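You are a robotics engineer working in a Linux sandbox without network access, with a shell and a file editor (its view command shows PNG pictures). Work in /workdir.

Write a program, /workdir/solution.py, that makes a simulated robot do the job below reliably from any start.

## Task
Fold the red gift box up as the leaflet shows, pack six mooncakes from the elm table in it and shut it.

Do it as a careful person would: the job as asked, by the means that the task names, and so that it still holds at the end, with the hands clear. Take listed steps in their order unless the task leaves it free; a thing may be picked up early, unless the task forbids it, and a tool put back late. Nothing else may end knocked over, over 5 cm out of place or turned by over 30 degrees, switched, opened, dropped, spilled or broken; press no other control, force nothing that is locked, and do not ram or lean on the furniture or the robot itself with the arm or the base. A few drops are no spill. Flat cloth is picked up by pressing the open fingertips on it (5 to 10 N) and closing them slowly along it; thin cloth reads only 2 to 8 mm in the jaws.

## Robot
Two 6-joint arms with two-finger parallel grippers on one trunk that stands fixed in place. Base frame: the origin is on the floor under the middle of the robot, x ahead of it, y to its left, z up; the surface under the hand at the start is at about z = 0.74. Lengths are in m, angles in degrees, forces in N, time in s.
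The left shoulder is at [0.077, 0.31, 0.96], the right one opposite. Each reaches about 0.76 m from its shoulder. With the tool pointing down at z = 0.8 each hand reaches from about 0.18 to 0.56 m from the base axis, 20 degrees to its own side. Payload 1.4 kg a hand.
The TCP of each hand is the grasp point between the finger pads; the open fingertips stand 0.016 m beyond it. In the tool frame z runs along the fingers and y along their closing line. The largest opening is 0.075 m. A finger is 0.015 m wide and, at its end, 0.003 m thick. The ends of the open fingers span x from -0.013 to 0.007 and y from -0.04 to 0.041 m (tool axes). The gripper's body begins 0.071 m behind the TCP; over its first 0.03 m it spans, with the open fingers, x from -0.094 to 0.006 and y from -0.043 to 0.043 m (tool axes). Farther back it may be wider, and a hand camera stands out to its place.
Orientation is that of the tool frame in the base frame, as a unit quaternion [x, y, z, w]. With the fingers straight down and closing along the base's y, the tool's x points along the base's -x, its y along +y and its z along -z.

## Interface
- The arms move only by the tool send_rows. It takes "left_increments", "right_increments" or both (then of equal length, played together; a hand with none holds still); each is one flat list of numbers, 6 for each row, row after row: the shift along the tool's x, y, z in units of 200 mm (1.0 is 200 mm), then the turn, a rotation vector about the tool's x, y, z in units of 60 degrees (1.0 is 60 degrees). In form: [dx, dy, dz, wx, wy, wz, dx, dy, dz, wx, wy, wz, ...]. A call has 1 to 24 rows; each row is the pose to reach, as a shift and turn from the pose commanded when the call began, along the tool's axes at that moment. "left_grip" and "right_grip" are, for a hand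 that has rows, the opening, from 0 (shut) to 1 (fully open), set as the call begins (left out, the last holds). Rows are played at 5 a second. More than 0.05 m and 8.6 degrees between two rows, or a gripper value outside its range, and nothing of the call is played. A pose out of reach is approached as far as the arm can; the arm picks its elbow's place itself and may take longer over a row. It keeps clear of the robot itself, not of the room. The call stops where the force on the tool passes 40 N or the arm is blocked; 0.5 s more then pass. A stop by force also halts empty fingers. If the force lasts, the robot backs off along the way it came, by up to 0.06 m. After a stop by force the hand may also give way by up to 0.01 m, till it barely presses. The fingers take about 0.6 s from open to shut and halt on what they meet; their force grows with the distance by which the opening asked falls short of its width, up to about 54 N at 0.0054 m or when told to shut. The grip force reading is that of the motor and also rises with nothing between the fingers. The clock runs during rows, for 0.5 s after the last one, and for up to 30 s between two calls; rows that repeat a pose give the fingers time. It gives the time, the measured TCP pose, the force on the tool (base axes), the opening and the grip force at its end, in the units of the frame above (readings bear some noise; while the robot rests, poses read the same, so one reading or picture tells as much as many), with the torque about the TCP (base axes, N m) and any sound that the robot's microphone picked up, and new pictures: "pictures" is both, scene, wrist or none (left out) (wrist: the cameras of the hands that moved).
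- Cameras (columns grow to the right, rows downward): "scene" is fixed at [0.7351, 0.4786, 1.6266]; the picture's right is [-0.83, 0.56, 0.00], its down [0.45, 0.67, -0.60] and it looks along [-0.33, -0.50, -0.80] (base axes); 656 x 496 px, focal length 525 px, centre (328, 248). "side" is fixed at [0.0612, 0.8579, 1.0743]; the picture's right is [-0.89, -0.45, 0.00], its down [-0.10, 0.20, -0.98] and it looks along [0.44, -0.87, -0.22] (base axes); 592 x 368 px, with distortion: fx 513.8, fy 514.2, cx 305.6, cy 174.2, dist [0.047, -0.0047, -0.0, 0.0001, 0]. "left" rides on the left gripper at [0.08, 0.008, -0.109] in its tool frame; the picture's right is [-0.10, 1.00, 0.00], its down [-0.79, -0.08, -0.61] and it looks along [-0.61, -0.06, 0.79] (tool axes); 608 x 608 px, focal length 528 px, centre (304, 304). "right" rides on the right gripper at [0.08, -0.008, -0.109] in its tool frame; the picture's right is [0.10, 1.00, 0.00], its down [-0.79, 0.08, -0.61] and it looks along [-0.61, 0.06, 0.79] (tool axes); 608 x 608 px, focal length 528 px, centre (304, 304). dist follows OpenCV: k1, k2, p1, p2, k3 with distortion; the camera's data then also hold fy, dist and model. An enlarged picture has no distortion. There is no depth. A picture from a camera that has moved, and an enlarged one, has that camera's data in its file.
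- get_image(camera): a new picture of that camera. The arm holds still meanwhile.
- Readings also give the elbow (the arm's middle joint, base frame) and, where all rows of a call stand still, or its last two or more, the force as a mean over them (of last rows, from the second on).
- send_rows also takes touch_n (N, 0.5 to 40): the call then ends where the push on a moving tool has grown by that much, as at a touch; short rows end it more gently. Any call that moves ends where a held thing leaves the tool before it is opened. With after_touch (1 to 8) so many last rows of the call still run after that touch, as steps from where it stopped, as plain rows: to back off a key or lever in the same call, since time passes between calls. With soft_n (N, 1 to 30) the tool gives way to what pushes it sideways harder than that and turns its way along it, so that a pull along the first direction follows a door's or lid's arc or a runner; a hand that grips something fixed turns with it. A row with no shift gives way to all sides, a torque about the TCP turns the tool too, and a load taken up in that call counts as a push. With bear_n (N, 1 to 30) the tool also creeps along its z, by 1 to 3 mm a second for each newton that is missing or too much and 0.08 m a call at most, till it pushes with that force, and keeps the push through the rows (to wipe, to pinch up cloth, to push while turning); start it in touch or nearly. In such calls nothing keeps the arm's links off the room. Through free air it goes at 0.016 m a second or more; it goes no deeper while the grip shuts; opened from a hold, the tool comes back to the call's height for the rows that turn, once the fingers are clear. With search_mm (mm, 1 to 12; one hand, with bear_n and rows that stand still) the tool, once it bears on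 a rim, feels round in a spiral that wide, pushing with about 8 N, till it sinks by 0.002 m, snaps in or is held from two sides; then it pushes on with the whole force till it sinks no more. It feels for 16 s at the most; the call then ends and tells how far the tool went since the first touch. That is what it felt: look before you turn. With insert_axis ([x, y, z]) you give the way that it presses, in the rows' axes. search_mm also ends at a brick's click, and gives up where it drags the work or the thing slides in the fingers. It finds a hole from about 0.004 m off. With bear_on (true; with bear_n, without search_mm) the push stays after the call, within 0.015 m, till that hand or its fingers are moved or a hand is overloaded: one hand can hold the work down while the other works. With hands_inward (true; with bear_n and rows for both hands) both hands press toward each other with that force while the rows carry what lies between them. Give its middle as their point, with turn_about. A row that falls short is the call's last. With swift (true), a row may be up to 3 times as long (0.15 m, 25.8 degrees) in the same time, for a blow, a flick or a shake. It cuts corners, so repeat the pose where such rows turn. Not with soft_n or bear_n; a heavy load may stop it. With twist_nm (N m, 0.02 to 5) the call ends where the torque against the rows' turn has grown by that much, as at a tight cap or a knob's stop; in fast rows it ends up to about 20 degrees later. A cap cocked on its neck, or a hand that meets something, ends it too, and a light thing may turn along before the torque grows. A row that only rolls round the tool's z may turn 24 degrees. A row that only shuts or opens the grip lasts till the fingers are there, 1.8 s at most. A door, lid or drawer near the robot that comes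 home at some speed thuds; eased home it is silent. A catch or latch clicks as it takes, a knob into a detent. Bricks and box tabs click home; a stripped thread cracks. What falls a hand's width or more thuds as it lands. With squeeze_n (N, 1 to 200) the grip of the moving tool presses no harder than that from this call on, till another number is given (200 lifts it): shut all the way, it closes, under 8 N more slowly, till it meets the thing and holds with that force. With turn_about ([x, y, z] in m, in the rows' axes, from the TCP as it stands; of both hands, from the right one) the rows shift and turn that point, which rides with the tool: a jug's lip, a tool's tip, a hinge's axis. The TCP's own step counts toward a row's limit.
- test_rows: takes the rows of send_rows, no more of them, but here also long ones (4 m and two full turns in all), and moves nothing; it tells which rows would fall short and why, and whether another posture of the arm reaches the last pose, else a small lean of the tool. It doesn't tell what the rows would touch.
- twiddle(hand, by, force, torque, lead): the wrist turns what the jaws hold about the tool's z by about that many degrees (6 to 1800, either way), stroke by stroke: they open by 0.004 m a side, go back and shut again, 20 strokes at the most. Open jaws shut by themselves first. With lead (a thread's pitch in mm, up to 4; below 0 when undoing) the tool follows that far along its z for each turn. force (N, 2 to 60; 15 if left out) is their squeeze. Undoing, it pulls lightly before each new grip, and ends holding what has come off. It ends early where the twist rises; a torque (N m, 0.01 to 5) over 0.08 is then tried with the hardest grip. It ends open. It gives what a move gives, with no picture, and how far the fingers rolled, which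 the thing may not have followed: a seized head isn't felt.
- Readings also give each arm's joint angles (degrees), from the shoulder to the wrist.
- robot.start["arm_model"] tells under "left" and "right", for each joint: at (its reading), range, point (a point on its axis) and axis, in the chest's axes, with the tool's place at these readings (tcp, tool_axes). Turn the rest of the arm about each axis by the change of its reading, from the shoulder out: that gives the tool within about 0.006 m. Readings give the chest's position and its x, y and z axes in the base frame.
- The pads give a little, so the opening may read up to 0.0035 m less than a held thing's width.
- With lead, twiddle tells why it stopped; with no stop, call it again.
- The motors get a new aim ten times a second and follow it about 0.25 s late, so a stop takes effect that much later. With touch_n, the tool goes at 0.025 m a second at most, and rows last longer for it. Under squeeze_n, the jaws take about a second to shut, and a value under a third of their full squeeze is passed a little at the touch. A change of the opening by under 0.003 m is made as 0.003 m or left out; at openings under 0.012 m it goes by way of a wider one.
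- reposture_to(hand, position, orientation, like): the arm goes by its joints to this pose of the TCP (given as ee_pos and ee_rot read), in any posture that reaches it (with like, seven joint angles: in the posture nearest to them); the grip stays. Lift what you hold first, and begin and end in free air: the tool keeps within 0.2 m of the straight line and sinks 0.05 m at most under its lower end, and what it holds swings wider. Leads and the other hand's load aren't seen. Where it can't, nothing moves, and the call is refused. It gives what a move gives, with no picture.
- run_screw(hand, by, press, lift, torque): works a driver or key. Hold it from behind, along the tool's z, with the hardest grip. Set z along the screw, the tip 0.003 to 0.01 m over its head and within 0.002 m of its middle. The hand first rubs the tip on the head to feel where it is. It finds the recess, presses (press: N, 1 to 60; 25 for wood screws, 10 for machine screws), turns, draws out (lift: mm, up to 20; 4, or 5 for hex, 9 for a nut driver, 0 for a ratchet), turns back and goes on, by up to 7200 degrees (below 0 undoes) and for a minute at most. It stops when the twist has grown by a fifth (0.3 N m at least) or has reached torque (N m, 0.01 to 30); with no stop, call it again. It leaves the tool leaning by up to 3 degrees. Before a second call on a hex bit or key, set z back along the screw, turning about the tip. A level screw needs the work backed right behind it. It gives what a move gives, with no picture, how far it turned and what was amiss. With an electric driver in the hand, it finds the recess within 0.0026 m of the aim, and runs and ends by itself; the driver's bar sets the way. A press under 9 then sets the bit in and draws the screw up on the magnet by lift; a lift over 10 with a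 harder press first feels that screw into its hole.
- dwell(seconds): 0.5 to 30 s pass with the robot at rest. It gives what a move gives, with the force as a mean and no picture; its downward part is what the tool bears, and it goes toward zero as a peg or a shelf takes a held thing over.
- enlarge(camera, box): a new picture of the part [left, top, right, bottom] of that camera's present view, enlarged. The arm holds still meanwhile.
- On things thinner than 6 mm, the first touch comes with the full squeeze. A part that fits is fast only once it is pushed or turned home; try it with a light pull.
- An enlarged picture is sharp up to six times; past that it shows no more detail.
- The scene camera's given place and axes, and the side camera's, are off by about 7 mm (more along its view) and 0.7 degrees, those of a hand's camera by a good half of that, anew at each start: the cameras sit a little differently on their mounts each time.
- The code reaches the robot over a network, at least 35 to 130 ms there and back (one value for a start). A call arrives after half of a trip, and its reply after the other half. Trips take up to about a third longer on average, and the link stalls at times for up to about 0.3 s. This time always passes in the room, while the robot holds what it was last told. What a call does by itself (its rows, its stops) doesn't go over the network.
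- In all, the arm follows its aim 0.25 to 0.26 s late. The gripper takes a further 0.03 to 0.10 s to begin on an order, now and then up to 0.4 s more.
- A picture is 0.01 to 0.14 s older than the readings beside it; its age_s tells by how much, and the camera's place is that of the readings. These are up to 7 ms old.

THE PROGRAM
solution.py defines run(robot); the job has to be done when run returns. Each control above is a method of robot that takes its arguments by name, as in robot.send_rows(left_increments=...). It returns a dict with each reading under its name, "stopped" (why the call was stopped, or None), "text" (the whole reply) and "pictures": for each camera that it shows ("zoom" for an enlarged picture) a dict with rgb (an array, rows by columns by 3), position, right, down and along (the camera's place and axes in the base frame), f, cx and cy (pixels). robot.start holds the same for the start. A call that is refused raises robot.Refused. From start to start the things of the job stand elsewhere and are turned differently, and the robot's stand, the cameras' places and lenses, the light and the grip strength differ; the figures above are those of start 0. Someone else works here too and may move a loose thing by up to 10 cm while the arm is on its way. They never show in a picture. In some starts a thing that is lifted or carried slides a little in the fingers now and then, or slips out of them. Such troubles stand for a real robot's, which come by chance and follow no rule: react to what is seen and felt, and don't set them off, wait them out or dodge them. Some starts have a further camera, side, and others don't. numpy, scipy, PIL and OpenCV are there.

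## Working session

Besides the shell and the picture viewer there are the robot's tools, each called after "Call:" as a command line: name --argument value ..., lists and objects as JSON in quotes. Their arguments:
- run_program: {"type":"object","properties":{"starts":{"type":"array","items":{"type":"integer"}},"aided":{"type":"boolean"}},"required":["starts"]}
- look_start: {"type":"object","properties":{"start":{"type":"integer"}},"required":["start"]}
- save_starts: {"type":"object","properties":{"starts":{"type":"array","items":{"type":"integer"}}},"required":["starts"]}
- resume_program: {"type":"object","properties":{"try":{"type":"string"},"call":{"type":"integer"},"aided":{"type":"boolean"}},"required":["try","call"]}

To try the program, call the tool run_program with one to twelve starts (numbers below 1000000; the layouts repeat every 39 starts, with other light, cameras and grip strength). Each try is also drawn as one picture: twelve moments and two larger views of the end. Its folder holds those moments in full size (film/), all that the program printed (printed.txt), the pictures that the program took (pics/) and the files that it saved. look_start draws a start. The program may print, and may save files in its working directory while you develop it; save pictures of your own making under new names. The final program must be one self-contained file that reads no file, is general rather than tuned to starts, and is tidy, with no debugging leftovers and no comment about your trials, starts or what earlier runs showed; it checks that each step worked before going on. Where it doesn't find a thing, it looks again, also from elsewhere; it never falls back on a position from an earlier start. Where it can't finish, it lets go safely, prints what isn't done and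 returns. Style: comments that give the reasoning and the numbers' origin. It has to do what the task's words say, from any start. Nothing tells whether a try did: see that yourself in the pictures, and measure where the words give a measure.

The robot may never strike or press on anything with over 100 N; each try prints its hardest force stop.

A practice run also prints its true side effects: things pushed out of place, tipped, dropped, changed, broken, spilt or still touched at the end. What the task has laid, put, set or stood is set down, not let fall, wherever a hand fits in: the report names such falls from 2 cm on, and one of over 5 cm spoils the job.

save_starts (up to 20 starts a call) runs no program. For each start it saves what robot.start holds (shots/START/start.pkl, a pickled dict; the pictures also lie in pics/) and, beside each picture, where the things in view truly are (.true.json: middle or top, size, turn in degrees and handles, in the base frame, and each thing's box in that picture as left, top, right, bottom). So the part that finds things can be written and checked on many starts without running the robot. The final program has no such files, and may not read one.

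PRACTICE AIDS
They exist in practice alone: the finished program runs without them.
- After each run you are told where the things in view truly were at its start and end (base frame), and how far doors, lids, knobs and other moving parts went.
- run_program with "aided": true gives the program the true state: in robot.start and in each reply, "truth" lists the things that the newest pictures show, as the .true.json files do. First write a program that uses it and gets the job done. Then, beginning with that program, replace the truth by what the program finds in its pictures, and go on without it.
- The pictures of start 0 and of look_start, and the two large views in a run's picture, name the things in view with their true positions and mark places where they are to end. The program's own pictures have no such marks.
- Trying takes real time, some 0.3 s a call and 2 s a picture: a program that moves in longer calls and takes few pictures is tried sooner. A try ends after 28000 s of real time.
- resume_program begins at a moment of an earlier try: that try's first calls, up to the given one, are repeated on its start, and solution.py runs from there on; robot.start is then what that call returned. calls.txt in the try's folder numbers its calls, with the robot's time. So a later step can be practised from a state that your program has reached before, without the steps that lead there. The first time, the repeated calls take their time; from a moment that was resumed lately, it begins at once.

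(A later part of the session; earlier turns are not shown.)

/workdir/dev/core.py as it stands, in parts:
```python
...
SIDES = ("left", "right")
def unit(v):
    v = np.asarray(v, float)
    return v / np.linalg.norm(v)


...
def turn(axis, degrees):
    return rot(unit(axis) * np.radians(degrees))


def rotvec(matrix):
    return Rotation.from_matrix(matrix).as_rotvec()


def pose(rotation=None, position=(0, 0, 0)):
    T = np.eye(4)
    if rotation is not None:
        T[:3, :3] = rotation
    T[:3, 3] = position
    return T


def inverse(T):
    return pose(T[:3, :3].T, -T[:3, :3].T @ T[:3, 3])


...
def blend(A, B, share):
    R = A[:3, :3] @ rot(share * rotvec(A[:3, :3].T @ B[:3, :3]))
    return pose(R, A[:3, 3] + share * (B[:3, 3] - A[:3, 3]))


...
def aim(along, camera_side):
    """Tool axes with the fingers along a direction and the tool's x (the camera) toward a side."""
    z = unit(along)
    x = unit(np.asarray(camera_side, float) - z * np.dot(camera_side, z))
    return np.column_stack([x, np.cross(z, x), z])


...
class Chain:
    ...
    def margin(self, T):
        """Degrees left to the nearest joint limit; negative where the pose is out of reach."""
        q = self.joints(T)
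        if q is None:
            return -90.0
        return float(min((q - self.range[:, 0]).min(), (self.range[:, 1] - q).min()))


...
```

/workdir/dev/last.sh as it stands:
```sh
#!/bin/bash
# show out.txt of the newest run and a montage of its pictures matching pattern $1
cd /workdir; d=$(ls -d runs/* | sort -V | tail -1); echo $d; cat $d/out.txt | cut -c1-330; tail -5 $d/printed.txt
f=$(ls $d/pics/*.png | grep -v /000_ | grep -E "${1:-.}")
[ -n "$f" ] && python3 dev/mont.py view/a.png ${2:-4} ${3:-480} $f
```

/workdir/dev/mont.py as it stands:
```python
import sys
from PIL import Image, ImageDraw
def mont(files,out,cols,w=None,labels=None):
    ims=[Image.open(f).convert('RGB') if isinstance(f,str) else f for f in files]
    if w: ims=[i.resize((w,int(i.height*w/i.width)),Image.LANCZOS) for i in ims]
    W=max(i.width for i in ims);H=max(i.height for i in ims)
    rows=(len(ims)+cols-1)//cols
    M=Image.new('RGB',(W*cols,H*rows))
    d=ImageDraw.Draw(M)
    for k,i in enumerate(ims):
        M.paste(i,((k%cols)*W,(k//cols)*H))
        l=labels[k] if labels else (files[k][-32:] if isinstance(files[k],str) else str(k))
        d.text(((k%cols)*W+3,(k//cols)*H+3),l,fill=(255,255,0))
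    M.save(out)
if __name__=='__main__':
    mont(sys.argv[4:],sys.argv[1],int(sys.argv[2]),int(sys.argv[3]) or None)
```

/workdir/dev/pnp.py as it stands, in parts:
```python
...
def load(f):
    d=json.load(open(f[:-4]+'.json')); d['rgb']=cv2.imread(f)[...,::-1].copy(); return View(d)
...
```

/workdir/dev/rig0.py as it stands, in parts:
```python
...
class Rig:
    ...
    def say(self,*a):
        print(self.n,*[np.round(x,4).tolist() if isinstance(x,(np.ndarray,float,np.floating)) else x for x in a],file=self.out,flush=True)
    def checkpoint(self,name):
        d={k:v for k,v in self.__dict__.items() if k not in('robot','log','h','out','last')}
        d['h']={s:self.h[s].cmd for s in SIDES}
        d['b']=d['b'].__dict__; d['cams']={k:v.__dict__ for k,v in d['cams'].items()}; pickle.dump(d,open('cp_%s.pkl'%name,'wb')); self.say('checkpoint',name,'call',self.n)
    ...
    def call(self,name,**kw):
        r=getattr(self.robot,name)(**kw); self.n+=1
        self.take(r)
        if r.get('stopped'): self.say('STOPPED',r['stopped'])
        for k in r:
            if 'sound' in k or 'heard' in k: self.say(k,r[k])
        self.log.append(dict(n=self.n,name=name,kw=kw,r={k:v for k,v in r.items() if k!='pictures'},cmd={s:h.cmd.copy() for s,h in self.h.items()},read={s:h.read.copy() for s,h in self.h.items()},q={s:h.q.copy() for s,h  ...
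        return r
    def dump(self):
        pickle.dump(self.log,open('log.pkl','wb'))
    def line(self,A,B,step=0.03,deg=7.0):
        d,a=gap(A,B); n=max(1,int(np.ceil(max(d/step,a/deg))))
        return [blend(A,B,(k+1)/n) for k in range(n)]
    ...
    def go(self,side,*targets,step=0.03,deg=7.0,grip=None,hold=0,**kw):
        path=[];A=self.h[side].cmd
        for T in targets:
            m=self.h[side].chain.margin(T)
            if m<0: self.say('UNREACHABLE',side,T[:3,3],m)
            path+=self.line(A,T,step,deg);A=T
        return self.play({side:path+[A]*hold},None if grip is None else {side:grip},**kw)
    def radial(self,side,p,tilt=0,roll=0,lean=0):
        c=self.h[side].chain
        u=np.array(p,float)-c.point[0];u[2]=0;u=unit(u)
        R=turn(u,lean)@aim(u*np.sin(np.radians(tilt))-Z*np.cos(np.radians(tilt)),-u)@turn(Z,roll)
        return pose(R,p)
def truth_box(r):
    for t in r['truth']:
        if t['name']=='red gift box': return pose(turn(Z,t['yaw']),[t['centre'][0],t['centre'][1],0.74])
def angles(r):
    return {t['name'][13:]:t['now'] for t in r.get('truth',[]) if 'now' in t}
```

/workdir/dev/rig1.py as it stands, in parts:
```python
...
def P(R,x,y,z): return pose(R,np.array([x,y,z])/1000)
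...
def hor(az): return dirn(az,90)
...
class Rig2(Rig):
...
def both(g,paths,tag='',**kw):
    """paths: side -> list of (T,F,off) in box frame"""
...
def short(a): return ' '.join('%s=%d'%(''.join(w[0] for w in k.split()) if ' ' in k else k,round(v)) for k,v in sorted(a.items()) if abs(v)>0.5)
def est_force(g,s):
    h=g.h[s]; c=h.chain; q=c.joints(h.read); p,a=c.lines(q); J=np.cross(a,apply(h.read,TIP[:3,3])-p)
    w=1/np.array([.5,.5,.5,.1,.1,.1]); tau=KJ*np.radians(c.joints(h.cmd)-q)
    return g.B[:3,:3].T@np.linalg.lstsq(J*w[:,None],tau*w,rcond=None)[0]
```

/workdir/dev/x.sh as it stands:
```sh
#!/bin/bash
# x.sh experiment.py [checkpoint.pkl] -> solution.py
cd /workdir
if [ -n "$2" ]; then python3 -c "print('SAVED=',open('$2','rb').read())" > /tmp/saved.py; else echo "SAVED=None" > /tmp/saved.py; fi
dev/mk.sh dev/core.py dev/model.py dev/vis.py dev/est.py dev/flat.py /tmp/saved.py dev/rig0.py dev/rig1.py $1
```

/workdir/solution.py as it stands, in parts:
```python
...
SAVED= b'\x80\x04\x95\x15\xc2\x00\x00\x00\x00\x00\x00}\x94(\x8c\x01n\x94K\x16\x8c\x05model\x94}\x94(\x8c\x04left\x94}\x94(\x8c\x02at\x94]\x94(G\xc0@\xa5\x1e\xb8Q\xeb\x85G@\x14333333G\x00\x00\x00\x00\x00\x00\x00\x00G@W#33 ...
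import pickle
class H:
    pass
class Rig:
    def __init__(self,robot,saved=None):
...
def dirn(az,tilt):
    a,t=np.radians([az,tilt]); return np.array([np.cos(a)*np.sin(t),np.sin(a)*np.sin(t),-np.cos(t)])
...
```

View /workdir/view/a.png

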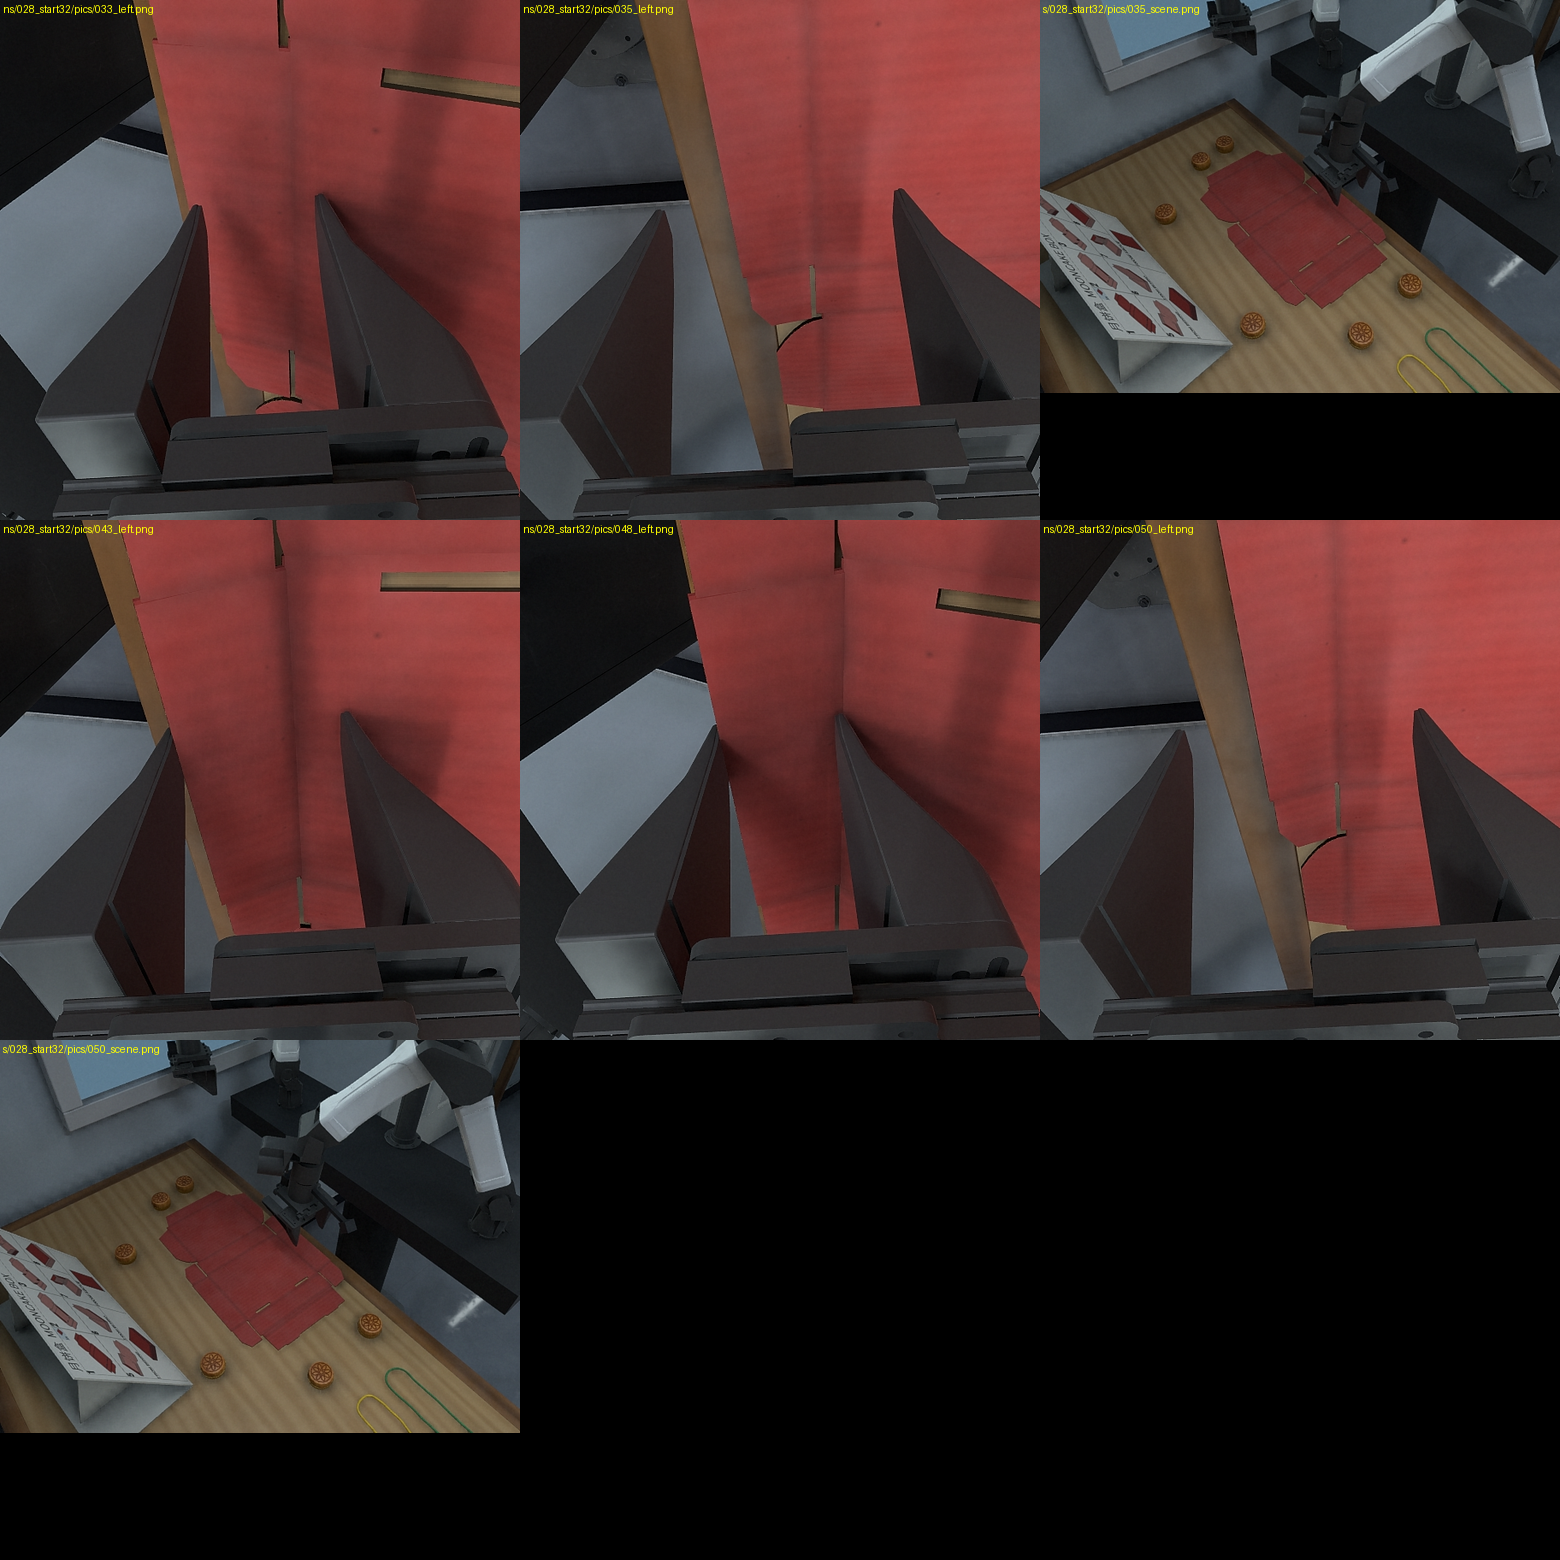

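```bash
cd /workdir; ls runs/028_start32; tail -4 runs/028_start32/calls.txt | cut -c1-150
```

```text
calls.txt
cp_a.pkl
cp_b.pkl
film
film.png
log.pkl
out.txt
pics
printed.txt
solution.py
35 68.3 s send_rows
36 70.3 s send_rows
37 71.5 s send_rows
38 76.3 s send_rows
```

```bash
cd /workdir; cat > dev/e15.py <<'E'
def work(g):
    R0=aim(unit([0,0.15,-1]),hor(270)); sgn=np.sign(R0[0,1])
    def F(al,w,z=0,XA=72):
        R=turn(-Y,al)@R0
        return P(R,XA,-15,4.5+z)@pose(None,[0,sgn*w/2000,0])
    A=lambda w:np.array([0,-sgn*w/2000,0])
    m=lambda T,Fo=(0,0,0),off=(0,0,0),tag='',**kw: both(g,{'left':[(T,Fo,off)]},tag,**kw)
    W=lambda:g.h['left'].width*1000
    r=m(F(0,75,60),pictures='wrist'); g.B=truth_box(r)
    XA=88
    m(F(-2,60,4,XA),grips={'left':60/75})
    m(F(-2,60,-1,XA),(0,0,-18),A(30),'press',step=0.008)
    m(F(-2,46,-2,XA),(0,0,-18),A(30),'squeeze',grips={'left':0.0},squeeze_n=15,hold=4)
    for al in (8,16,24,32):
        m(F(al,W(),-2,92),(0,0,-18),A(W()),(al,round(W())),step=0.008)
    g.checkpoint('a')
    m(F(32,W(),-2,92),(0,0,-14),A(W()),(32,round(W())),grips={'left':0.0},squeeze_n=25,hold=3,pictures='wrist')
    for al in (20,10,0,0):
        m(F(al,W(),-2,94),(0,0,-14),A(W()),(al,round(W())),step=0.008,hold=1)
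    m(F(0,W(),-2,94),(0,0,-8),A(W()),(0,round(W())),grips={'left':0.0},squeeze_n=200,hold=3,pictures='wrist')
    g.say(W())
    m(F(0,70,4,85),grips={'left':70/75},hold=3,tag='open',pictures='wrist')
    r=m(F(0,75,60),pictures='both',tag='free')
    g.checkpoint('b')
E
dev/x.sh dev/e15.py runs/028_start32/cp_b.pkl
```

```text
(no output)
```

Call:
resume_program --try "028_start32" --call 38 --aided true

```text
start 32: the program ran to its end; ended at 99 s after 16 calls; force stops 0; side effects: none; picture: runs/029_start32/film.png
truly, at the start (base frame, m): red gift box middle [0.422, 0.037, 0.741], turned -179.0 degrees; mooncake middle [0.487, -0.297, 0.753], turned -10.0 degrees; red gift box inside top [0.422, 0.035, 0.743], turned -179.0 degrees; mooncake middle [0.638, -0.2, 0.753], turned 44.0 degrees; mooncake middle [0.501, 0.286, 0.753], turned -73.0 degrees; mooncake middle [0.642, 0.145, 0.753], turned 20.0 degrees; mooncake middle [0.407, -0.313, 0.753], turned -39.0 degrees; mooncake middle [0.353, 0.274, 0.753], turned -104.0 degrees; red gift box right lid wing middle [0.317, -0.152, 0.741], turned to 0.0 degrees (shut 90.0, open 0.0); red gift box right back ear middle [0.306, -0.059, 0.741], turned to 0.0 degrees (shut 90.0, open 0.0); red gift box lid middle [0.425, -0.147, 0.741], turned to 0.0 degrees (shut 90.0, open 0.0); red gift box back wall middle [0.423, -0.058, 0.741], turned to -0.0 degrees (shut 90.0, open 0.0); red gift box right side middle [0.305, 0.035, 0.741], turned to 0.0 degrees (shut 90.0, open 0.0); red gift box lid flap middle [0.426, -0.233, 0.741], turned to 0.0 degrees (shut 90.0, open 0.0); green lead middle [0.393, 0.445, 0.742]; wide green plug middle [0.372, 0.559, 0.744], turned -107.0 degrees
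truly, at the end (base frame, m): red gift box middle [0.441, 0.034, 0.742], turned 178.0 degrees; mooncake middle [0.487, -0.297, 0.753], turned -10.0 degrees; red gift box inside top [0.441, 0.032, 0.743], turned 178.0 degrees; mooncake middle [0.638, -0.2, 0.753], turned 44.0 degrees; mooncake middle [0.501, 0.286, 0.753], turned -73.0 degrees; mooncake middle [0.642, 0.145, 0.753], turned 20.0 degrees; mooncake middle [0.407, -0.313, 0.753], turned -39.0 degrees; mooncake middle [0.353, 0.274, 0.753], turned -104.0 degrees; red gift box right side middle [0.327, 0.037, 0.752], turned to 32.1 degrees (shut 90.0, open 0.0); red gift box right front ear middle [0.33, 0.133, 0.752], turned to 0.0 degrees (shut 90.0, open 0.0); red gift box right back ear middle [0.324, -0.057, 0.752], turned to 0.0 degrees (shut 90.0, open 0.0); red gift box front wall middle [0.444, 0.128, 0.742], turned to 0.5 degrees (shut 90.0, open 0.0); red gift box wall top middle [0.444, 0.152, 0.742], turned to -0.0 degrees (shut 90.0, open 0.0); red gift box back wall middle [0.438, -0.061, 0.742], turned to -0.0 degrees (shut 90.0, open 0.0); red gift box inner wall middle [0.445, 0.176, 0.742], turned to -0.0 degrees (shut 90.0, open 0.0); red gift box right lid wing middle [0.328, -0.15, 0.742], turned to 0.4 degrees (shut 90.0, open 0.0)
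truly, parts that move: red gift box right lid wing turns from 90 (shut) to 0 (open) degrees: 0 at the start, 0 to 0.4 on the way, 0.4 at the end; red gift box right back ear turns from 90 (shut) to 0 (open) degrees: 0 at the start, 0 to 0 on the way, 0 at the end; red gift box lid turns from 90 (shut) to 0 (open) degrees: 0 at the start, 0 to 0 on the way, 0 at the end; red gift box back wall turns from 90 (shut) to 0 (open) degrees: -0 at the start, -0 to -0 on the way, -0 at the end; red gift box right side turns from 90 (shut) to 0 (open) degrees: 0 at the start, 0 to 86.8 on the way, 32.1 at the end; red gift box lid flap turns from 90 (shut) to 0 (open) degrees: 0 at the start, 0 to 0 on the way, 0 at the end; red gift box right front ear turns from 90 (shut) to 0 (open) degrees: 0 at the start, 0 to 0 on the way, 0 at the end; red gift box front wall turns from 90 (shut) to 0 (open) degrees: 0 at the start, 0 to 0.5 on the way, 0.5 at the end
```

```bash
cd /workdir; dev/last.sh 'zzz' 3 520; ls runs/029*/pics | tail -8
```

```text
runs/029_start32
39  l err [0, 0, 1] F [0, 0, 0] box [-5, 1] -1 (1, 0) rs=17
40  l err [-2, 0, 3] F [0, 0, -2] box [0, 0] 0 (1, 0) rs=17
41 press l err [4, -3, 1] F [1, 0, -19] box [0, 0] 0 (0, 0) rs=17
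42 squeeze l err [7, -4, 2] F [0, 1, -20] box [1, 0] 0 (0, 0) rs=18
43 (8, 43) l err [6, -4, 1] F [1, 1, -19] box [1, 0] 0 (1, 0) rs=28
44 (16, 38) l err [7, -5, 1] F [1, 0, -18] box [1, 0] 0 (0, 0) rs=37
45 (24, 37) l err [7, -5, 1] F [1, 1, -18] box [1, 0] 0 (0, 0) rs=45
46 (32, 37) l err [6, -6, 1] F [1, 1, -18] box [1, 0] 0 (0, 0) rs=54
46 checkpoint a call 46
47 (32, 36) l err [6, -5, 4] F [1, 1, -15] box [1, 0] 0 (0, 0) rs=56
48 (20, 32) l err [8, -5, 7] F [1, 1, -17] box [1, 0] 1 (0, 0) rs=48
49 (10, 29) l err [12, -5, 7] F [0, 0, -18] box [1, 0] 1 (1, 0) rs=38
50 (0, 28) l err [14, -4, 7] F [-1, 0, -20] box [0, 0] 1 (1, 0) rs=29
51 (0, 28) l err [14, -4, 7] F [-1, 0, -20] box [0, 0] 1 (1, 0) rs=29
52 (0, 28) l err [-7, -4, 29] F [-2, 3, -25] box [-1, -1] 1 (0, 0) rs=87
52 2.0
53 open l err [-1, -5, -2] F [0, 1, 1] box [-10, 1] -1 (1, 0) rs=32
54 free l err [1, -2, -2] F [0, 0, 1] box [-10, 1] -1 (1, 0) rs=32
54 checkpoint b call 54
072_left.json
072_left.png
073_left.json
073_left.png
074_left.json
074_left.png
074_scene.json
074_scene.png
```

```bash
cd /workdir
cat > dev/e16.py <<'E'
def work(g):
    R0=aim(unit([0,0.15,-1]),hor(270)); sgn=np.sign(R0[0,1])
    def F(al,w,z=0,XA=72):
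        R=turn(-Y,al)@R0
        return P(R,XA,-15,4.5+z)@pose(None,[0,sgn*w/2000,0])
    A=lambda w:np.array([0,-sgn*w/2000,0])
    m=lambda T,Fo=(0,0,0),off=(0,0,0),tag='',**kw: both(g,{'left':[(T,Fo,off)]},tag,**kw)
    W=lambda:g.h['left'].width*1000
    for top,hold in ((0,0),(0,10),(0,30),(25,0),(45,0),(45,20)):
        r=m(F(0,75,60),pictures='wrist',tag='free'); g.B=truth_box(r)
        m(F(-8,54,8,86),grips={'left':54/75})
        m(F(-8,45,4,90),(0,0,-3),grips={'left':0},squeeze_n=200,hold=5,tag='shut')
        Q=lambda al:P(turn(-Y,al)@R0,96.4,-15,1.35)@pose(None,[0,0,-0.008])
        m(Q(top),(0,0,-5),tag=('top',top,round(W(),1)),hold=1)
        if hold: g.call('dwell',seconds=hold)
        g.say('held',hold,g.h['left'].torque,short(angles(g.last)))
        m(Q(0),(0,0,-2))
        m(F(-8,60,10,84),grips={'left':60/75},hold=3,tag='open')
    r=m(F(0,75,60),pictures='both',tag='free')
    r=g.call('dwell',seconds=30); g.say(short(angles(r)))
    g.checkpoint('b')
E
dev/x.sh dev/e16.py runs/029_start32/cp_b.pkl
```

```text
(no output)
```

Call:
resume_program --try "029_start32" --call 54 --aided true

```text
start 32: the program crashed; ended at 176 s after 29 calls; force stops 0; side effects: cake box right side is still touched; picture: runs/030_start32/film.png
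truly, at the start (base frame, m): red gift box middle [0.422, 0.037, 0.741], turned -179.0 degrees; mooncake middle [0.487, -0.297, 0.753], turned -10.0 degrees; red gift box inside top [0.422, 0.035, 0.743], turned -179.0 degrees; mooncake middle [0.638, -0.2, 0.753], turned 44.0 degrees; mooncake middle [0.501, 0.286, 0.753], turned -73.0 degrees; mooncake middle [0.642, 0.145, 0.753], turned 20.0 degrees; mooncake middle [0.407, -0.313, 0.753], turned -39.0 degrees; mooncake middle [0.353, 0.274, 0.753], turned -104.0 degrees; red gift box right lid wing middle [0.317, -0.152, 0.741], turned to 0.0 degrees (shut 90.0, open 0.0); red gift box right back ear middle [0.306, -0.059, 0.741], turned to 0.0 degrees (shut 90.0, open 0.0); red gift box lid middle [0.425, -0.147, 0.741], turned to 0.0 degrees (shut 90.0, open 0.0); red gift box back wall middle [0.423, -0.058, 0.741], turned to -0.0 degrees (shut 90.0, open 0.0); red gift box right side middle [0.305, 0.035, 0.741], turned to 0.0 degrees (shut 90.0, open 0.0); red gift box lid flap middle [0.426, -0.233, 0.741], turned to 0.0 degrees (shut 90.0, open 0.0); green lead middle [0.393, 0.445, 0.742]; wide green plug middle [0.372, 0.559, 0.744], turned -107.0 degrees
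truly, at the end (base frame, m): red gift box middle [0.459, 0.02, 0.741], turned 178.0 degrees; mooncake middle [0.487, -0.297, 0.753], turned -10.0 degrees; red gift box inside top [0.459, 0.019, 0.743], turned 178.0 degrees; mooncake middle [0.638, -0.2, 0.753], turned 44.0 degrees; mooncake middle [0.501, 0.286, 0.753], turned -73.0 degrees; mooncake middle [0.642, 0.145, 0.753], turned 20.0 degrees; mooncake middle [0.407, -0.313, 0.753], turned -39.0 degrees; mooncake middle [0.353, 0.274, 0.753], turned -104.0 degrees; red gift box right side middle [0.359, 0.024, 0.762], turned to 80.8 degrees (shut 90.0, open 0.0); red gift box right front ear middle [0.363, 0.121, 0.762], turned to 0.0 degrees (shut 90.0, open 0.0); red gift box right back ear middle [0.356, -0.07, 0.762], turned to 0.0 degrees (shut 90.0, open 0.0); red gift box front wall middle [0.463, 0.115, 0.742], turned to 0.0 degrees (shut 90.0, open 0.0); red gift box wall top middle [0.464, 0.139, 0.742], turned to -0.0 degrees (shut 90.0, open 0.0); red gift box back wall middle [0.455, -0.074, 0.741], turned to -0.0 degrees (shut 90.0, open 0.0); red gift box inner wall middle [0.465, 0.162, 0.742], turned to 0.0 degrees (shut 90.0, open 0.0); red gift box right lid wing middle [0.344, -0.162, 0.742], turned to 0.4 degrees (shut 90.0, open 0.0)
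truly, parts that move: red gift box right lid wing turns from 90 (shut) to 0 (open) degrees: 0 at the start, 0 to 0.4 on the way, 0.4 at the end; red gift box right back ear turns from 90 (shut) to 0 (open) degrees: 0 at the start, 0 to 0 on the way, 0 at the end; red gift box lid turns from 90 (shut) to 0 (open) degrees: 0 at the start, 0 to 0 on the way, 0 at the end; red gift box back wall turns from 90 (shut) to 0 (open) degrees: -0 at the start, -0.1 to -0 on the way, -0 at the end; red gift box right side turns from 90 (shut) to 0 (open) degrees: 0 at the start, 0 to 115.4 on the way, 80.8 at the end; red gift box lid flap turns from 90 (shut) to 0 (open) degrees: 0 at the start, 0 to 0 on the way, 0 at the end; red gift box right front ear turns from 90 (shut) to 0 (open) degrees: 0 at the start, 0 to 0 on the way, 0 at the end; red gift box front wall turns from 90 (shut) to 0 (open) degrees: 0.1 at the start, 0 to 0.5 on the way, 0 at the end
Traceback (most recent call last):
  File "solution.py", line 649, in run
    try: work(g)
         ~~~~^^^
  File "solution.py", line 693, in work
    m(Q(top),(0,0,-5),tag=('top',top,round(W(),1)),hold=1)
    ~^^^^^^^^^^^^^^^^^^^^^^^^^^^^^^^^^^^^^^^^^^^^^^^^^^^^^
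  File "solution.py", line 686, in <lambda>
    m=lambda T,Fo=(0,0,0),off=(0,0,0),tag='',**kw: both(g,{'left':[(T,Fo,off)]},tag,**kw)
                                                   ~~~~^^^^^^^^^^^^^^^^^^^^^^^^^^^^^^^^^^
  File "solution.py", line 658, in both
    W=g.w(s,T,F,off); out+=g.line(A,W,kw.get('step',0.02),6); A=W
  File "solution.py", line 621, in w
    c=self.h[side].chain; W=self.corr(side,self.B@T@inverse(TIP),-1); q=c.joints(W); p,a=c.lines(q)
                            ~~~~~~~~~^^^^^^^^^^^^^^^^^^^^^^^^^^^^^^^
  File "solution.py", line 618, in corr
    if q is None: raise RuntimeError('unreachable %s %s'%(side,T[:3,3]))
                  ^^^^^^^^^^^^^^^^^^^^^^^^^^^^^^^^^^^^^^^^^^^^^^^^^^^^^^
RuntimeError: unreachable left [0.38846328 0.04270158 0.75813281]
```

```bash
cd /workdir; dev/last.sh 'zzz' 3 520 | grep -v "^[0-9]*  l err"
```

```text
runs/030_start32
55 free l err [1, -2, -2] F [0, 0, 1] box [-10, 1] -1 (1, 0) rs=32
57 shut l err [-15, 7, 20] F [-2, 1, -13] box [-7, 5] 1 (0, 0) rs=78
58 ('top', 0, 2.0) l err [-5, 6, 16] F [-1, 0, -13] box [-7, 5] 1 (0, 0) rs=89
58 held 0 [-0.16, -0.1, 0.03] rs=89
60 open l err [-2, -1, 0] F [0, 0, 0] box [-17, 6] 0 (1, 0) rs=46
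61 free l err [0, -1, 0] F [0, 0, 0] box [-17, 6] 0 (1, 0) rs=46
63 shut l err [-8, 4, 10] F [0, 0, -7] box [2, 1] 1 (0, 0) rs=80
64 ('top', 0, 2.1) l err [3, 4, 6] F [-1, 0, -8] box [2, 1] 1 (0, 0) rs=90
65 held 10 [-0.11, -0.11, 0.07] rs=90
67 open l err [0, 1, 0] F [-1, 0, 0] box [-6, 2] 0 (1, 0) rs=52
68 free l err [4, 2, 0] F [0, 0, 0] box [-6, 2] 0 (1, 0) rs=52
70 shut l err [-6, 3, 6] F [0, 0, -5] box [6, -1] 1 (0, 0) rs=80
71 ('top', 0, 2.0) l err [7, 3, 1] F [-1, 0, -6] box [6, 0] 0 (0, 0) rs=91
72 held 30 [0.0, -0.11, 0.04] rs=91
74 open l err [0, 1, 1] F [0, 0, 0] box [-3, 0] -1 (1, 0) rs=53
75 free l err [4, 0, -1] F [0, 0, 0] box [-3, 0] -1 (1, 0) rs=53
77 shut l err [-6, 3, 4] F [1, 0, -4] box [5, 1] 1 (0, 0) rs=80
78 ('top', 25, 2.0) l err [3, 2, -1] F [0, 0, -4] box [2, 6] -1 (0, 0) rs=115
78 held 0 [-0.19, -0.09, -0.08] rs=115
80 open l err [1, 0, -1] F [0, 0, 0] box [0, 5] 0 (1, 0) rs=60
81 free l err [0, 1, 0] F [0, 0, 0] box [0, 5] 0 (1, 0) rs=60
83 shut l err [-4, 2, 5] F [0, 0, -5] box [8, 0] 1 (0, 0) rs=81
                            ~~~~~~~~~^^^^^^^^^^^^^^^^^^^^^^^^^^^^^^^
  File "solution.py", line 618, in corr
    if q is None: raise RuntimeError('unreachable %s %s'%(side,T[:3,3]))
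                  ^^^^^^^^^^^^^^^^^^^^^^^^^^^^^^^^^^^^^^^^^^^^^^^^^^^^^^
RuntimeError: unreachable left [0.38846328 0.04270158 0.75813281]
```

```bash
cd /workdir
cat > dev/y.sh <<'E'
#!/bin/bash
# y.sh experiment.py runNumber call
cd /workdir
python3 - "$2" "$3" <<'P'
import sys,glob,pickle,re
d=glob.glob('runs/%03d_*'%int(sys.argv[1]))[0]; n=int(sys.argv[2])
cps=glob.glob(d+'/cp_*.pkl')
if cps: cp=pickle.load(open(cps[0],'rb'))
else: cp=pickle.loads(eval(re.search(r'^SAVED= ?(.*)$',open(d+'/solution.py').read(),re.M).group(1)))
e=[e for e in pickle.load(open(d+'/log.pkl','rb')) if e['n']==n][0]
cp['h']=e['cmd']; cp['n']=n
if 'B' in e: cp['B']=e['B']
pickle.dump(cp,open('/tmp/cp.pkl','wb')); print(d)
P
dev/x.sh $1 /tmp/cp.pkl
E
chmod +x dev/y.sh
sed -i "s/self.log.append(dict(n=self.n,/self.log.append(dict(B=getattr(self,'B',None),n=self.n,/" dev/rig0.py
cat > dev/e17.py <<'E'
def work(g):
    r=g.call('get_image',camera='left'); g.B=truth_box(r)
    m=lambda T,Fo=(0,0,0),off=(0,0,0),tag='',s='left',**kw: both(g,{s:[(T,Fo,off)]},tag,**kw)
    R=aim(dirn(150,30),hor(0))
    m(P(R,140,-50,90),grips={'left':0})
    RH=aim(dirn(255,42),hor(75))
    H=lambda z:P(RH,-50,35,z)
    m(H(80),s='right',grips={'right':0},step=0.04); m(H(10),s='right'); m(H(4),(0,0,-4),s='right'); m(H(4),(0,0,-18),s='right',pictures='scene')
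    def tip(a,l=33):
        t=np.radians(a); return P(R,96.4+l*np.cos(t)+5*np.sin(t),-30,1.35+l*np.sin(t)-3*np.cos(t))
    m(tip(45)); m(tip(55))
    g.checkpoint('a')
    for a,f in ((60,1),(70,2),(80,3),(90,4),(100,5),(110,6),(120,7),(130,8),(140,9),(150,10),(160,11),(170,12)):
        t=np.radians(a); m(tip(a),(-f*np.sin(t),0,f*np.cos(t)),tag=(a,f),step=0.008)
    r=g.call('dwell',seconds=12); g.say(short(angles(r)))
    m(P(R,75,-30,60),tag='up',pictures='both')
    m(P(R,130,-30,80),tag='free',pictures='both')
    g.checkpoint('b')
E
dev/y.sh dev/e17.py 30 81
```

```text
runs/030_start32
```

Call:
resume_program --try "030_start32" --call 81 --aided true

```text
start 32: the program ran to its end; ended at 214 s after 23 calls; force stops 0; side effects: cake box is still touched; picture: runs/031_start32/film.png
truly, at the start (base frame, m): red gift box middle [0.422, 0.037, 0.741], turned -179.0 degrees; mooncake middle [0.487, -0.297, 0.753], turned -10.0 degrees; red gift box inside top [0.422, 0.035, 0.743], turned -179.0 degrees; mooncake middle [0.638, -0.2, 0.753], turned 44.0 degrees; mooncake middle [0.501, 0.286, 0.753], turned -73.0 degrees; mooncake middle [0.642, 0.145, 0.753], turned 20.0 degrees; mooncake middle [0.407, -0.313, 0.753], turned -39.0 degrees; mooncake middle [0.353, 0.274, 0.753], turned -104.0 degrees; red gift box right lid wing middle [0.317, -0.152, 0.741], turned to 0.0 degrees (shut 90.0, open 0.0); red gift box right back ear middle [0.306, -0.059, 0.741], turned to 0.0 degrees (shut 90.0, open 0.0); red gift box lid middle [0.425, -0.147, 0.741], turned to 0.0 degrees (shut 90.0, open 0.0); red gift box back wall middle [0.423, -0.058, 0.741], turned to -0.0 degrees (shut 90.0, open 0.0); red gift box right side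 middle [0.305, 0.035, 0.741], turned to 0.0 degrees (shut 90.0, open 0.0); red gift box lid flap middle [0.426, -0.233, 0.741], turned to 0.0 degrees (shut 90.0, open 0.0); green lead middle [0.393, 0.445, 0.742]; wide green plug middle [0.372, 0.559, 0.744], turned -107.0 degrees
truly, at the end (base frame, m): red gift box middle [0.468, 0.02, 0.741], turned 177.0 degrees; mooncake middle [0.487, -0.297, 0.753], turned -10.0 degrees; red gift box inside top [0.468, 0.018, 0.743], turned 177.0 degrees; mooncake middle [0.638, -0.2, 0.753], turned 44.0 degrees; mooncake middle [0.501, 0.286, 0.753], turned -73.0 degrees; mooncake middle [0.642, 0.145, 0.753], turned 20.0 degrees; mooncake middle [0.353, 0.274, 0.753], turned -104.0 degrees; red gift box back wall middle [0.463, -0.075, 0.742], turned to 0.0 degrees (shut 90.0, open 0.0); red gift box left back ear middle [0.58, -0.08, 0.742], turned to 0.2 degrees (shut 90.0, open 0.0); red gift box right side middle [0.361, 0.026, 0.759], turned to 59.8 degrees (shut 90.0, open 0.0); red gift box left side middle [0.585, 0.013, 0.742], turned to 0.0 degrees (shut 90.0, open 0.0); red gift box right front ear middle [0.367, 0.122, 0.759], turned to 0.0 degrees (shut 90.0, open 0.0); red gift box lid middle [0.458, -0.164, 0.742], turned to -0.0 degrees (shut 90.0, open 0.0); red gift box left lid wing middle [0.565, -0.173, 0.742], turned to 0.0 degrees (shut 90.0, open 0.0); red gift box right back ear middle [0.356, -0.068, 0.759], turned to 0.0 degrees (shut 90.0, open 0.0); red gift box front wall middle [0.473, 0.115, 0.742], turned to 0.0 degrees (shut 90.0, open 0.0)
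truly, parts that move: red gift box right lid wing turns from 90 (shut) to 0 (open) degrees: 0 at the start, 0 to 0.4 on the way, 0.4 at the end; red gift box right back ear turns from 90 (shut) to 0 (open) degrees: 0 at the start, 0 to 0 on the way, 0 at the end; red gift box lid turns from 90 (shut) to 0 (open) degrees: 0 at the start, 0 to 0 on the way, -0 at the end; red gift box back wall turns from 90 (shut) to 0 (open) degrees: -0 at the start, -0.1 to -0 on the way, 0 at the end; red gift box right side turns from 90 (shut) to 0 (open) degrees: 0 at the start, 0 to 115.4 on the way, 59.8 at the end; red gift box lid flap turns from 90 (shut) to 0 (open) degrees: 0 at the start, 0 to 0 on the way, 0 at the end; red gift box right front ear turns from 90 (shut) to 0 (open) degrees: 0 at the start, 0 to 0 on the way, 0 at the end; red gift box front wall turns from 90 (shut) to 0 (open) degrees: 0.5 at the start, 0 to 0.5 on the way, 0 at the end
```

```bash
cd /workdir; dev/last.sh 'zzz' 3 520 
```

```text
runs/031_start32
83  l err [0, 1, -1] F [0, 0, 1] box [0, 0] 0 (1, 0) rs=60
84  r err [1, 1, 2] F [0, -1, -1] box [0, 0] 0 (1, 0) rs=60
85  r err [-1, 0, 4] F [0, -1, -1] box [0, 0] 0 (1, 0) rs=60
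86  r err [2, 3, 3] F [-1, -2, -6] box [0, 0] 0 (0, 0) rs=60
87  r err [7, 4, -1] F [-1, -1, -20] box [0, 0] 0 (0, 0) rs=60
88  l err [11, -5, -1] F [-3, 2, -6] box [-1, 0] 0 (0, 0) rs=41
89  l err [14, -5, -4] F [-3, 2, -4] box [-1, 0] 0 (0, 0) rs=42
89 checkpoint a call 89
90 (60, 1) l err [15, -5, -5] F [-4, 2, -3] box [-1, 0] 0 (0, 0) rs=44
91 (70, 2) l err [15, -6, -4] F [-5, 2, -4] box [-1, 0] 0 (0, 0) rs=52
92 (80, 3) l err [-2, -3, 5] F [-5, 2, -5] box [-1, 0] 0 (0, 0) rs=88
93 (90, 4) l err [-14, 3, 9] F [-3, 0, -2] box [-1, 0] 0 (0, 0) rs=104
94 (100, 5) l err [-23, 3, 13] F [-2, 0, -1] box [-1, 0] 0 (0, 0) rs=68
95 (110, 6) l err [-32, 0, 16] F [-2, 1, -2] box [-1, 0] 0 (0, 0) rs=60
96 (120, 7) l err [-31, -3, 13] F [-1, 0, -2] box [-1, 0] 0 (0, 0) rs=60
97 (130, 8) l err [-26, -7, 7] F [-1, 1, -2] box [-1, 0] 0 (0, 0) rs=60
98 (140, 9) l err [-17, -12, -2] F [-1, 1, -2] box [-1, 0] 0 (0, 0) rs=60
99 (150, 10) l err [-4, -17, -11] F [-1, 1, -2] box [-1, 0] 0 (0, 0) rs=60
100 (160, 11) l err [1, -17, -9] F [-2, 2, -8] box [-1, 0] 0 (0, 0) rs=60
101 (170, 12) l err [5, -17, -5] F [-3, 3, -14] box [-1, 0] 0 (0, 0) rs=60
102 rs=60
103 up l err [1, 0, -2] F [1, 0, 1] box [-1, 0] 0 (0, 0) rs=60
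104 free l err [-3, 1, 2] F [0, 0, 0] box [-1, 0] 0 (0, 0) rs=60
104 checkpoint b call 104
```

```bash
cd /workdir; cat > dev/e17.py <<'E'
def work(g):
    r=g.call('get_image',camera='left'); g.B=truth_box(r)
    m=lambda T,Fo=(0,0,0),off=(0,0,0),tag='',s='left',**kw: both(g,{s:[(T,Fo,off)]},tag,**kw)
    R=aim(dirn(150,30),hor(0))
    m(P(R,170,-30,80),pictures='wrist'); m(P(R,135,-30,12))
    def tip(a,l=24):
        t=np.radians(a); return P(R,96.4+l*np.cos(t)+8*np.sin(t),-30,1.35+l*np.sin(t)-3*np.cos(t))
    m(tip(55))
    for a,f in ((65,0.5),(80,2),(90,3),(100,4),(110,4.5),(120,5),(130,5.5),(140,6),(150,6.5),(160,7),(170,7)):
        t=np.radians(a); m(tip(a,24 if a<110 else 30),(-f*np.sin(t),0,f*np.cos(t)),tag=(a,f),step=0.008)
    r=g.call('dwell',seconds=12); g.say(short(angles(r)),est_force(g,'left'))
    m(P(R,80,-30,70),tag='up',pictures='both')
    m(P(R,130,-30,80),tag='free',pictures='both')
    g.checkpoint('b')
E
dev/y.sh dev/e17.py 31 104
```

```text
runs/031_start32
```

Call:
resume_program --try "031_start32" --call 104 --aided true

```text
start 32: the program ran to its end; ended at 244 s after 18 calls; force stops 0; side effects: cake box is still touched; picture: runs/032_start32/film.png
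truly, at the start (base frame, m): red gift box middle [0.422, 0.037, 0.741], turned -179.0 degrees; mooncake middle [0.487, -0.297, 0.753], turned -10.0 degrees; red gift box inside top [0.422, 0.035, 0.743], turned -179.0 degrees; mooncake middle [0.638, -0.2, 0.753], turned 44.0 degrees; mooncake middle [0.501, 0.286, 0.753], turned -73.0 degrees; mooncake middle [0.642, 0.145, 0.753], turned 20.0 degrees; mooncake middle [0.407, -0.313, 0.753], turned -39.0 degrees; mooncake middle [0.353, 0.274, 0.753], turned -104.0 degrees; red gift box right lid wing middle [0.317, -0.152, 0.741], turned to 0.0 degrees (shut 90.0, open 0.0); red gift box right back ear middle [0.306, -0.059, 0.741], turned to 0.0 degrees (shut 90.0, open 0.0); red gift box lid middle [0.425, -0.147, 0.741], turned to 0.0 degrees (shut 90.0, open 0.0); red gift box back wall middle [0.423, -0.058, 0.741], turned to -0.0 degrees (shut 90.0, open 0.0); red gift box right side middle [0.305, 0.035, 0.741], turned to 0.0 degrees (shut 90.0, open 0.0); red gift box lid flap middle [0.426, -0.233, 0.741], turned to 0.0 degrees (shut 90.0, open 0.0); green lead middle [0.393, 0.445, 0.742]; wide green plug middle [0.372, 0.559, 0.744], turned -107.0 degrees
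truly, at the end (base frame, m): red gift box middle [0.469, 0.02, 0.741], turned 177.0 degrees; mooncake middle [0.487, -0.297, 0.753], turned -10.0 degrees; red gift box inside top [0.469, 0.018, 0.743], turned 177.0 degrees; mooncake middle [0.638, -0.2, 0.753], turned 44.0 degrees; mooncake middle [0.501, 0.286, 0.753], turned -73.0 degrees; mooncake middle [0.642, 0.145, 0.753], turned 20.0 degrees; mooncake middle [0.353, 0.274, 0.753], turned -104.0 degrees; red gift box back wall middle [0.464, -0.075, 0.742], turned to 0.0 degrees (shut 90.0, open 0.0); red gift box left back ear middle [0.58, -0.08, 0.742], turned to 0.2 degrees (shut 90.0, open 0.0); red gift box right side middle [0.374, 0.025, 0.762], turned to 93.4 degrees (shut 90.0, open 0.0); red gift box left side middle [0.586, 0.014, 0.742], turned to 0.0 degrees (shut 90.0, open 0.0); red gift box right front ear middle [0.363, 0.117, 0.763], turned to -36.4 degrees (shut 90.0, open 0.0); red gift box lid middle [0.459, -0.164, 0.742], turned to -0.0 degrees (shut 90.0, open 0.0); red gift box right back ear middle [0.355, -0.063, 0.763], turned to -36.4 degrees (shut 90.0, open 0.0); red gift box left lid wing middle [0.566, -0.173, 0.742], turned to 0.0 degrees (shut 90.0, open 0.0); red gift box front wall middle [0.474, 0.115, 0.742], turned to 0.0 degrees (shut 90.0, open 0.0)
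truly, parts that move: red gift box right lid wing turns from 90 (shut) to 0 (open) degrees: 0 at the start, 0 to 0.4 on the way, 0.4 at the end; red gift box right back ear turns from 90 (shut) to 0 (open) degrees: 0 at the start, -65.9 to 0 on the way, -36.4 at the end; red gift box lid turns from 90 (shut) to 0 (open) degrees: 0 at the start, 0 to 0 on the way, -0 at the end; red gift box back wall turns from 90 (shut) to 0 (open) degrees: -0 at the start, -0 to -0 on the way, 0 at the end; red gift box right side turns from 90 (shut) to 0 (open) degrees: 0 at the start, 0 to 156.6 on the way, 93.4 at the end; red gift box lid flap turns from 90 (shut) to 0 (open) degrees: 0 at the start, 0 to 0 on the way, 0 at the end; red gift box right front ear turns from 90 (shut) to 0 (open) degrees: 0 at the start, -66 to 0 on the way, -36.4 at the end; red gift box front wall turns from 90 (shut) to 0 (open) degrees: 0 at the start, 0 to 0 on the way, 0 at the end
```

```bash
cd /workdir; dev/last.sh 'zzz' 3 520 
```

```text
runs/032_start32
106  l err [-1, 0, -2] F [1, -1, 2] box [0, 0] 0 (0, 0) rs=60
107  l err [2, -2, 2] F [-1, 2, -4] box [0, 0] 0 (0, 0) rs=60
108  l err [7, -2, 1] F [-2, 2, -4] box [0, 0] 0 (0, 0) rs=69
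109 (65, 0.5) l err [6, -1, 0] F [-2, 1, -3] box [0, 0] 0 (0, 0) rs=76
110 (80, 2) l err [-1, -2, 0] F [-2, 1, 0] box [0, 0] 0 (0, 0) rs=91
111 (90, 3) l err [-3, -2, 1] F [-2, 0, 0] box [0, 0] 0 (0, 0) rs=98
112 (100, 4) l err [-3, 0, 2] F [-4, 0, -1] box [0, 0] 0 (0, 0) rs=103
113 (110, 4.5) l err [-3, 0, 1] F [-4, 0, -2] box [0, 0] 0 (0, 0) rs=111
114 (120, 5) l err [-3, 0, 1] F [-4, 0, -2] box [0, 0] 0 (0, 0) rs=121
115 (130, 5.5) l err [-2, -1, 1] F [-4, 0, -3] box [0, 0] 0 (0, 0) rs=130
116 (140, 6) l err [1, 0, 2] F [-4, 1, -6] box [0, 0] 0 (0, 0) rbe=-2 rfe=-2 rs=135
117 (150, 6.5) l err [4, 0, 4] F [-5, 2, -10] box [0, 0] 0 (0, 0) rbe=-8 rfe=-8 rs=139
118 (160, 7) l err [6, -1, 6] F [-6, 3, -13] box [-1, 0] 0 (0, 0) rbe=-18 rfe=-18 rs=143
119 (170, 7) l err [8, 0, 8] F [-6, 3, -16] box [-1, 0] 0 (0, 0) rbe=-30 rfe=-30 rs=148
120 rbe=-66 rfe=-66 rs=157 [-4.1812, 2.0342, -12.4667]
121 up l err [4, 1, -2] F [0, -1, 1] box [-1, 0] 0 (0, 0) rbe=-36 rfe=-36 rs=94
122 free l err [0, 0, -1] F [0, 0, 1] box [-1, 0] 0 (0, 0) rbe=-36 rfe=-36 rs=93
122 checkpoint b call 122
```

```bash
cd /workdir
cat > dev/e18.py <<'E'
def run(robot):
    g=Rig2(robot,None); rng=np.random.default_rng(1)
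    for side,sg in (('left',1),('right',-1)):
        g.go(side,g.radial(side,[0.33,0.28*sg,0.93]))
    out=[]
    def rand(side,p):
        for _ in range(200):
            d=dirn(rng.uniform(0,360),60*np.sqrt(rng.uniform()))
            T=pose(aim(d,hor(rng.uniform(0,360))),p)
            c=g.h[side].chain
            if c.margin(T)>3 and all(c.margin(U)>2 for U in g.line(g.h[side].cmd,T,0.06,15)): return T
    def rows(side,T,n):
        h=g.h[side]; back=inverse(h.cmd); r=[]
        for k in range(n):
            D=back@blend(h.cmd,T,(k+1)/n); r+=list(D[:3,3]/0.2)+list(rotvec(D[:3,:3])/np.radians(60))
        return [float(v) for v in r]
    for i in range(900):
        if i%3==0:
            side=SIDES[i%2]; sg=1 if side=='left' else -1
            tg={side:rand(side,[rng.uniform(.1,.3),sg*rng.uniform(-.1,.3),rng.uniform(.75,.9)])}
        else:
            c=np.array([rng.uniform(.3,.52),rng.uniform(-.1,.1),rng.uniform(.76,.85)])
            tg={s:rand(s,c+[rng.uniform(-.1,.1),(1 if s=='left' else -1)*rng.uniform(-.02,.1),rng.uniform(0,.06)]) for s in SIDES}
        if any(v is None for v in tg.values()): continue
        try: r=robot.test_rows(**{s+'_increments':rows(s,T,24) for s,T in tg.items()})
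        except robot.Refused as e: out.append((tg,'refused '+str(e))); continue
        out.append((tg,r['text']))
    pickle.dump((out,{s:g.h[s].cmd for s in SIDES},g.model,g.chest),open('tests.pkl','wb'))
    robot.enlarge(camera='scene',box=[0,0,20,15])
E
dev/x.sh dev/e18.py
```

```text
(no output)
```

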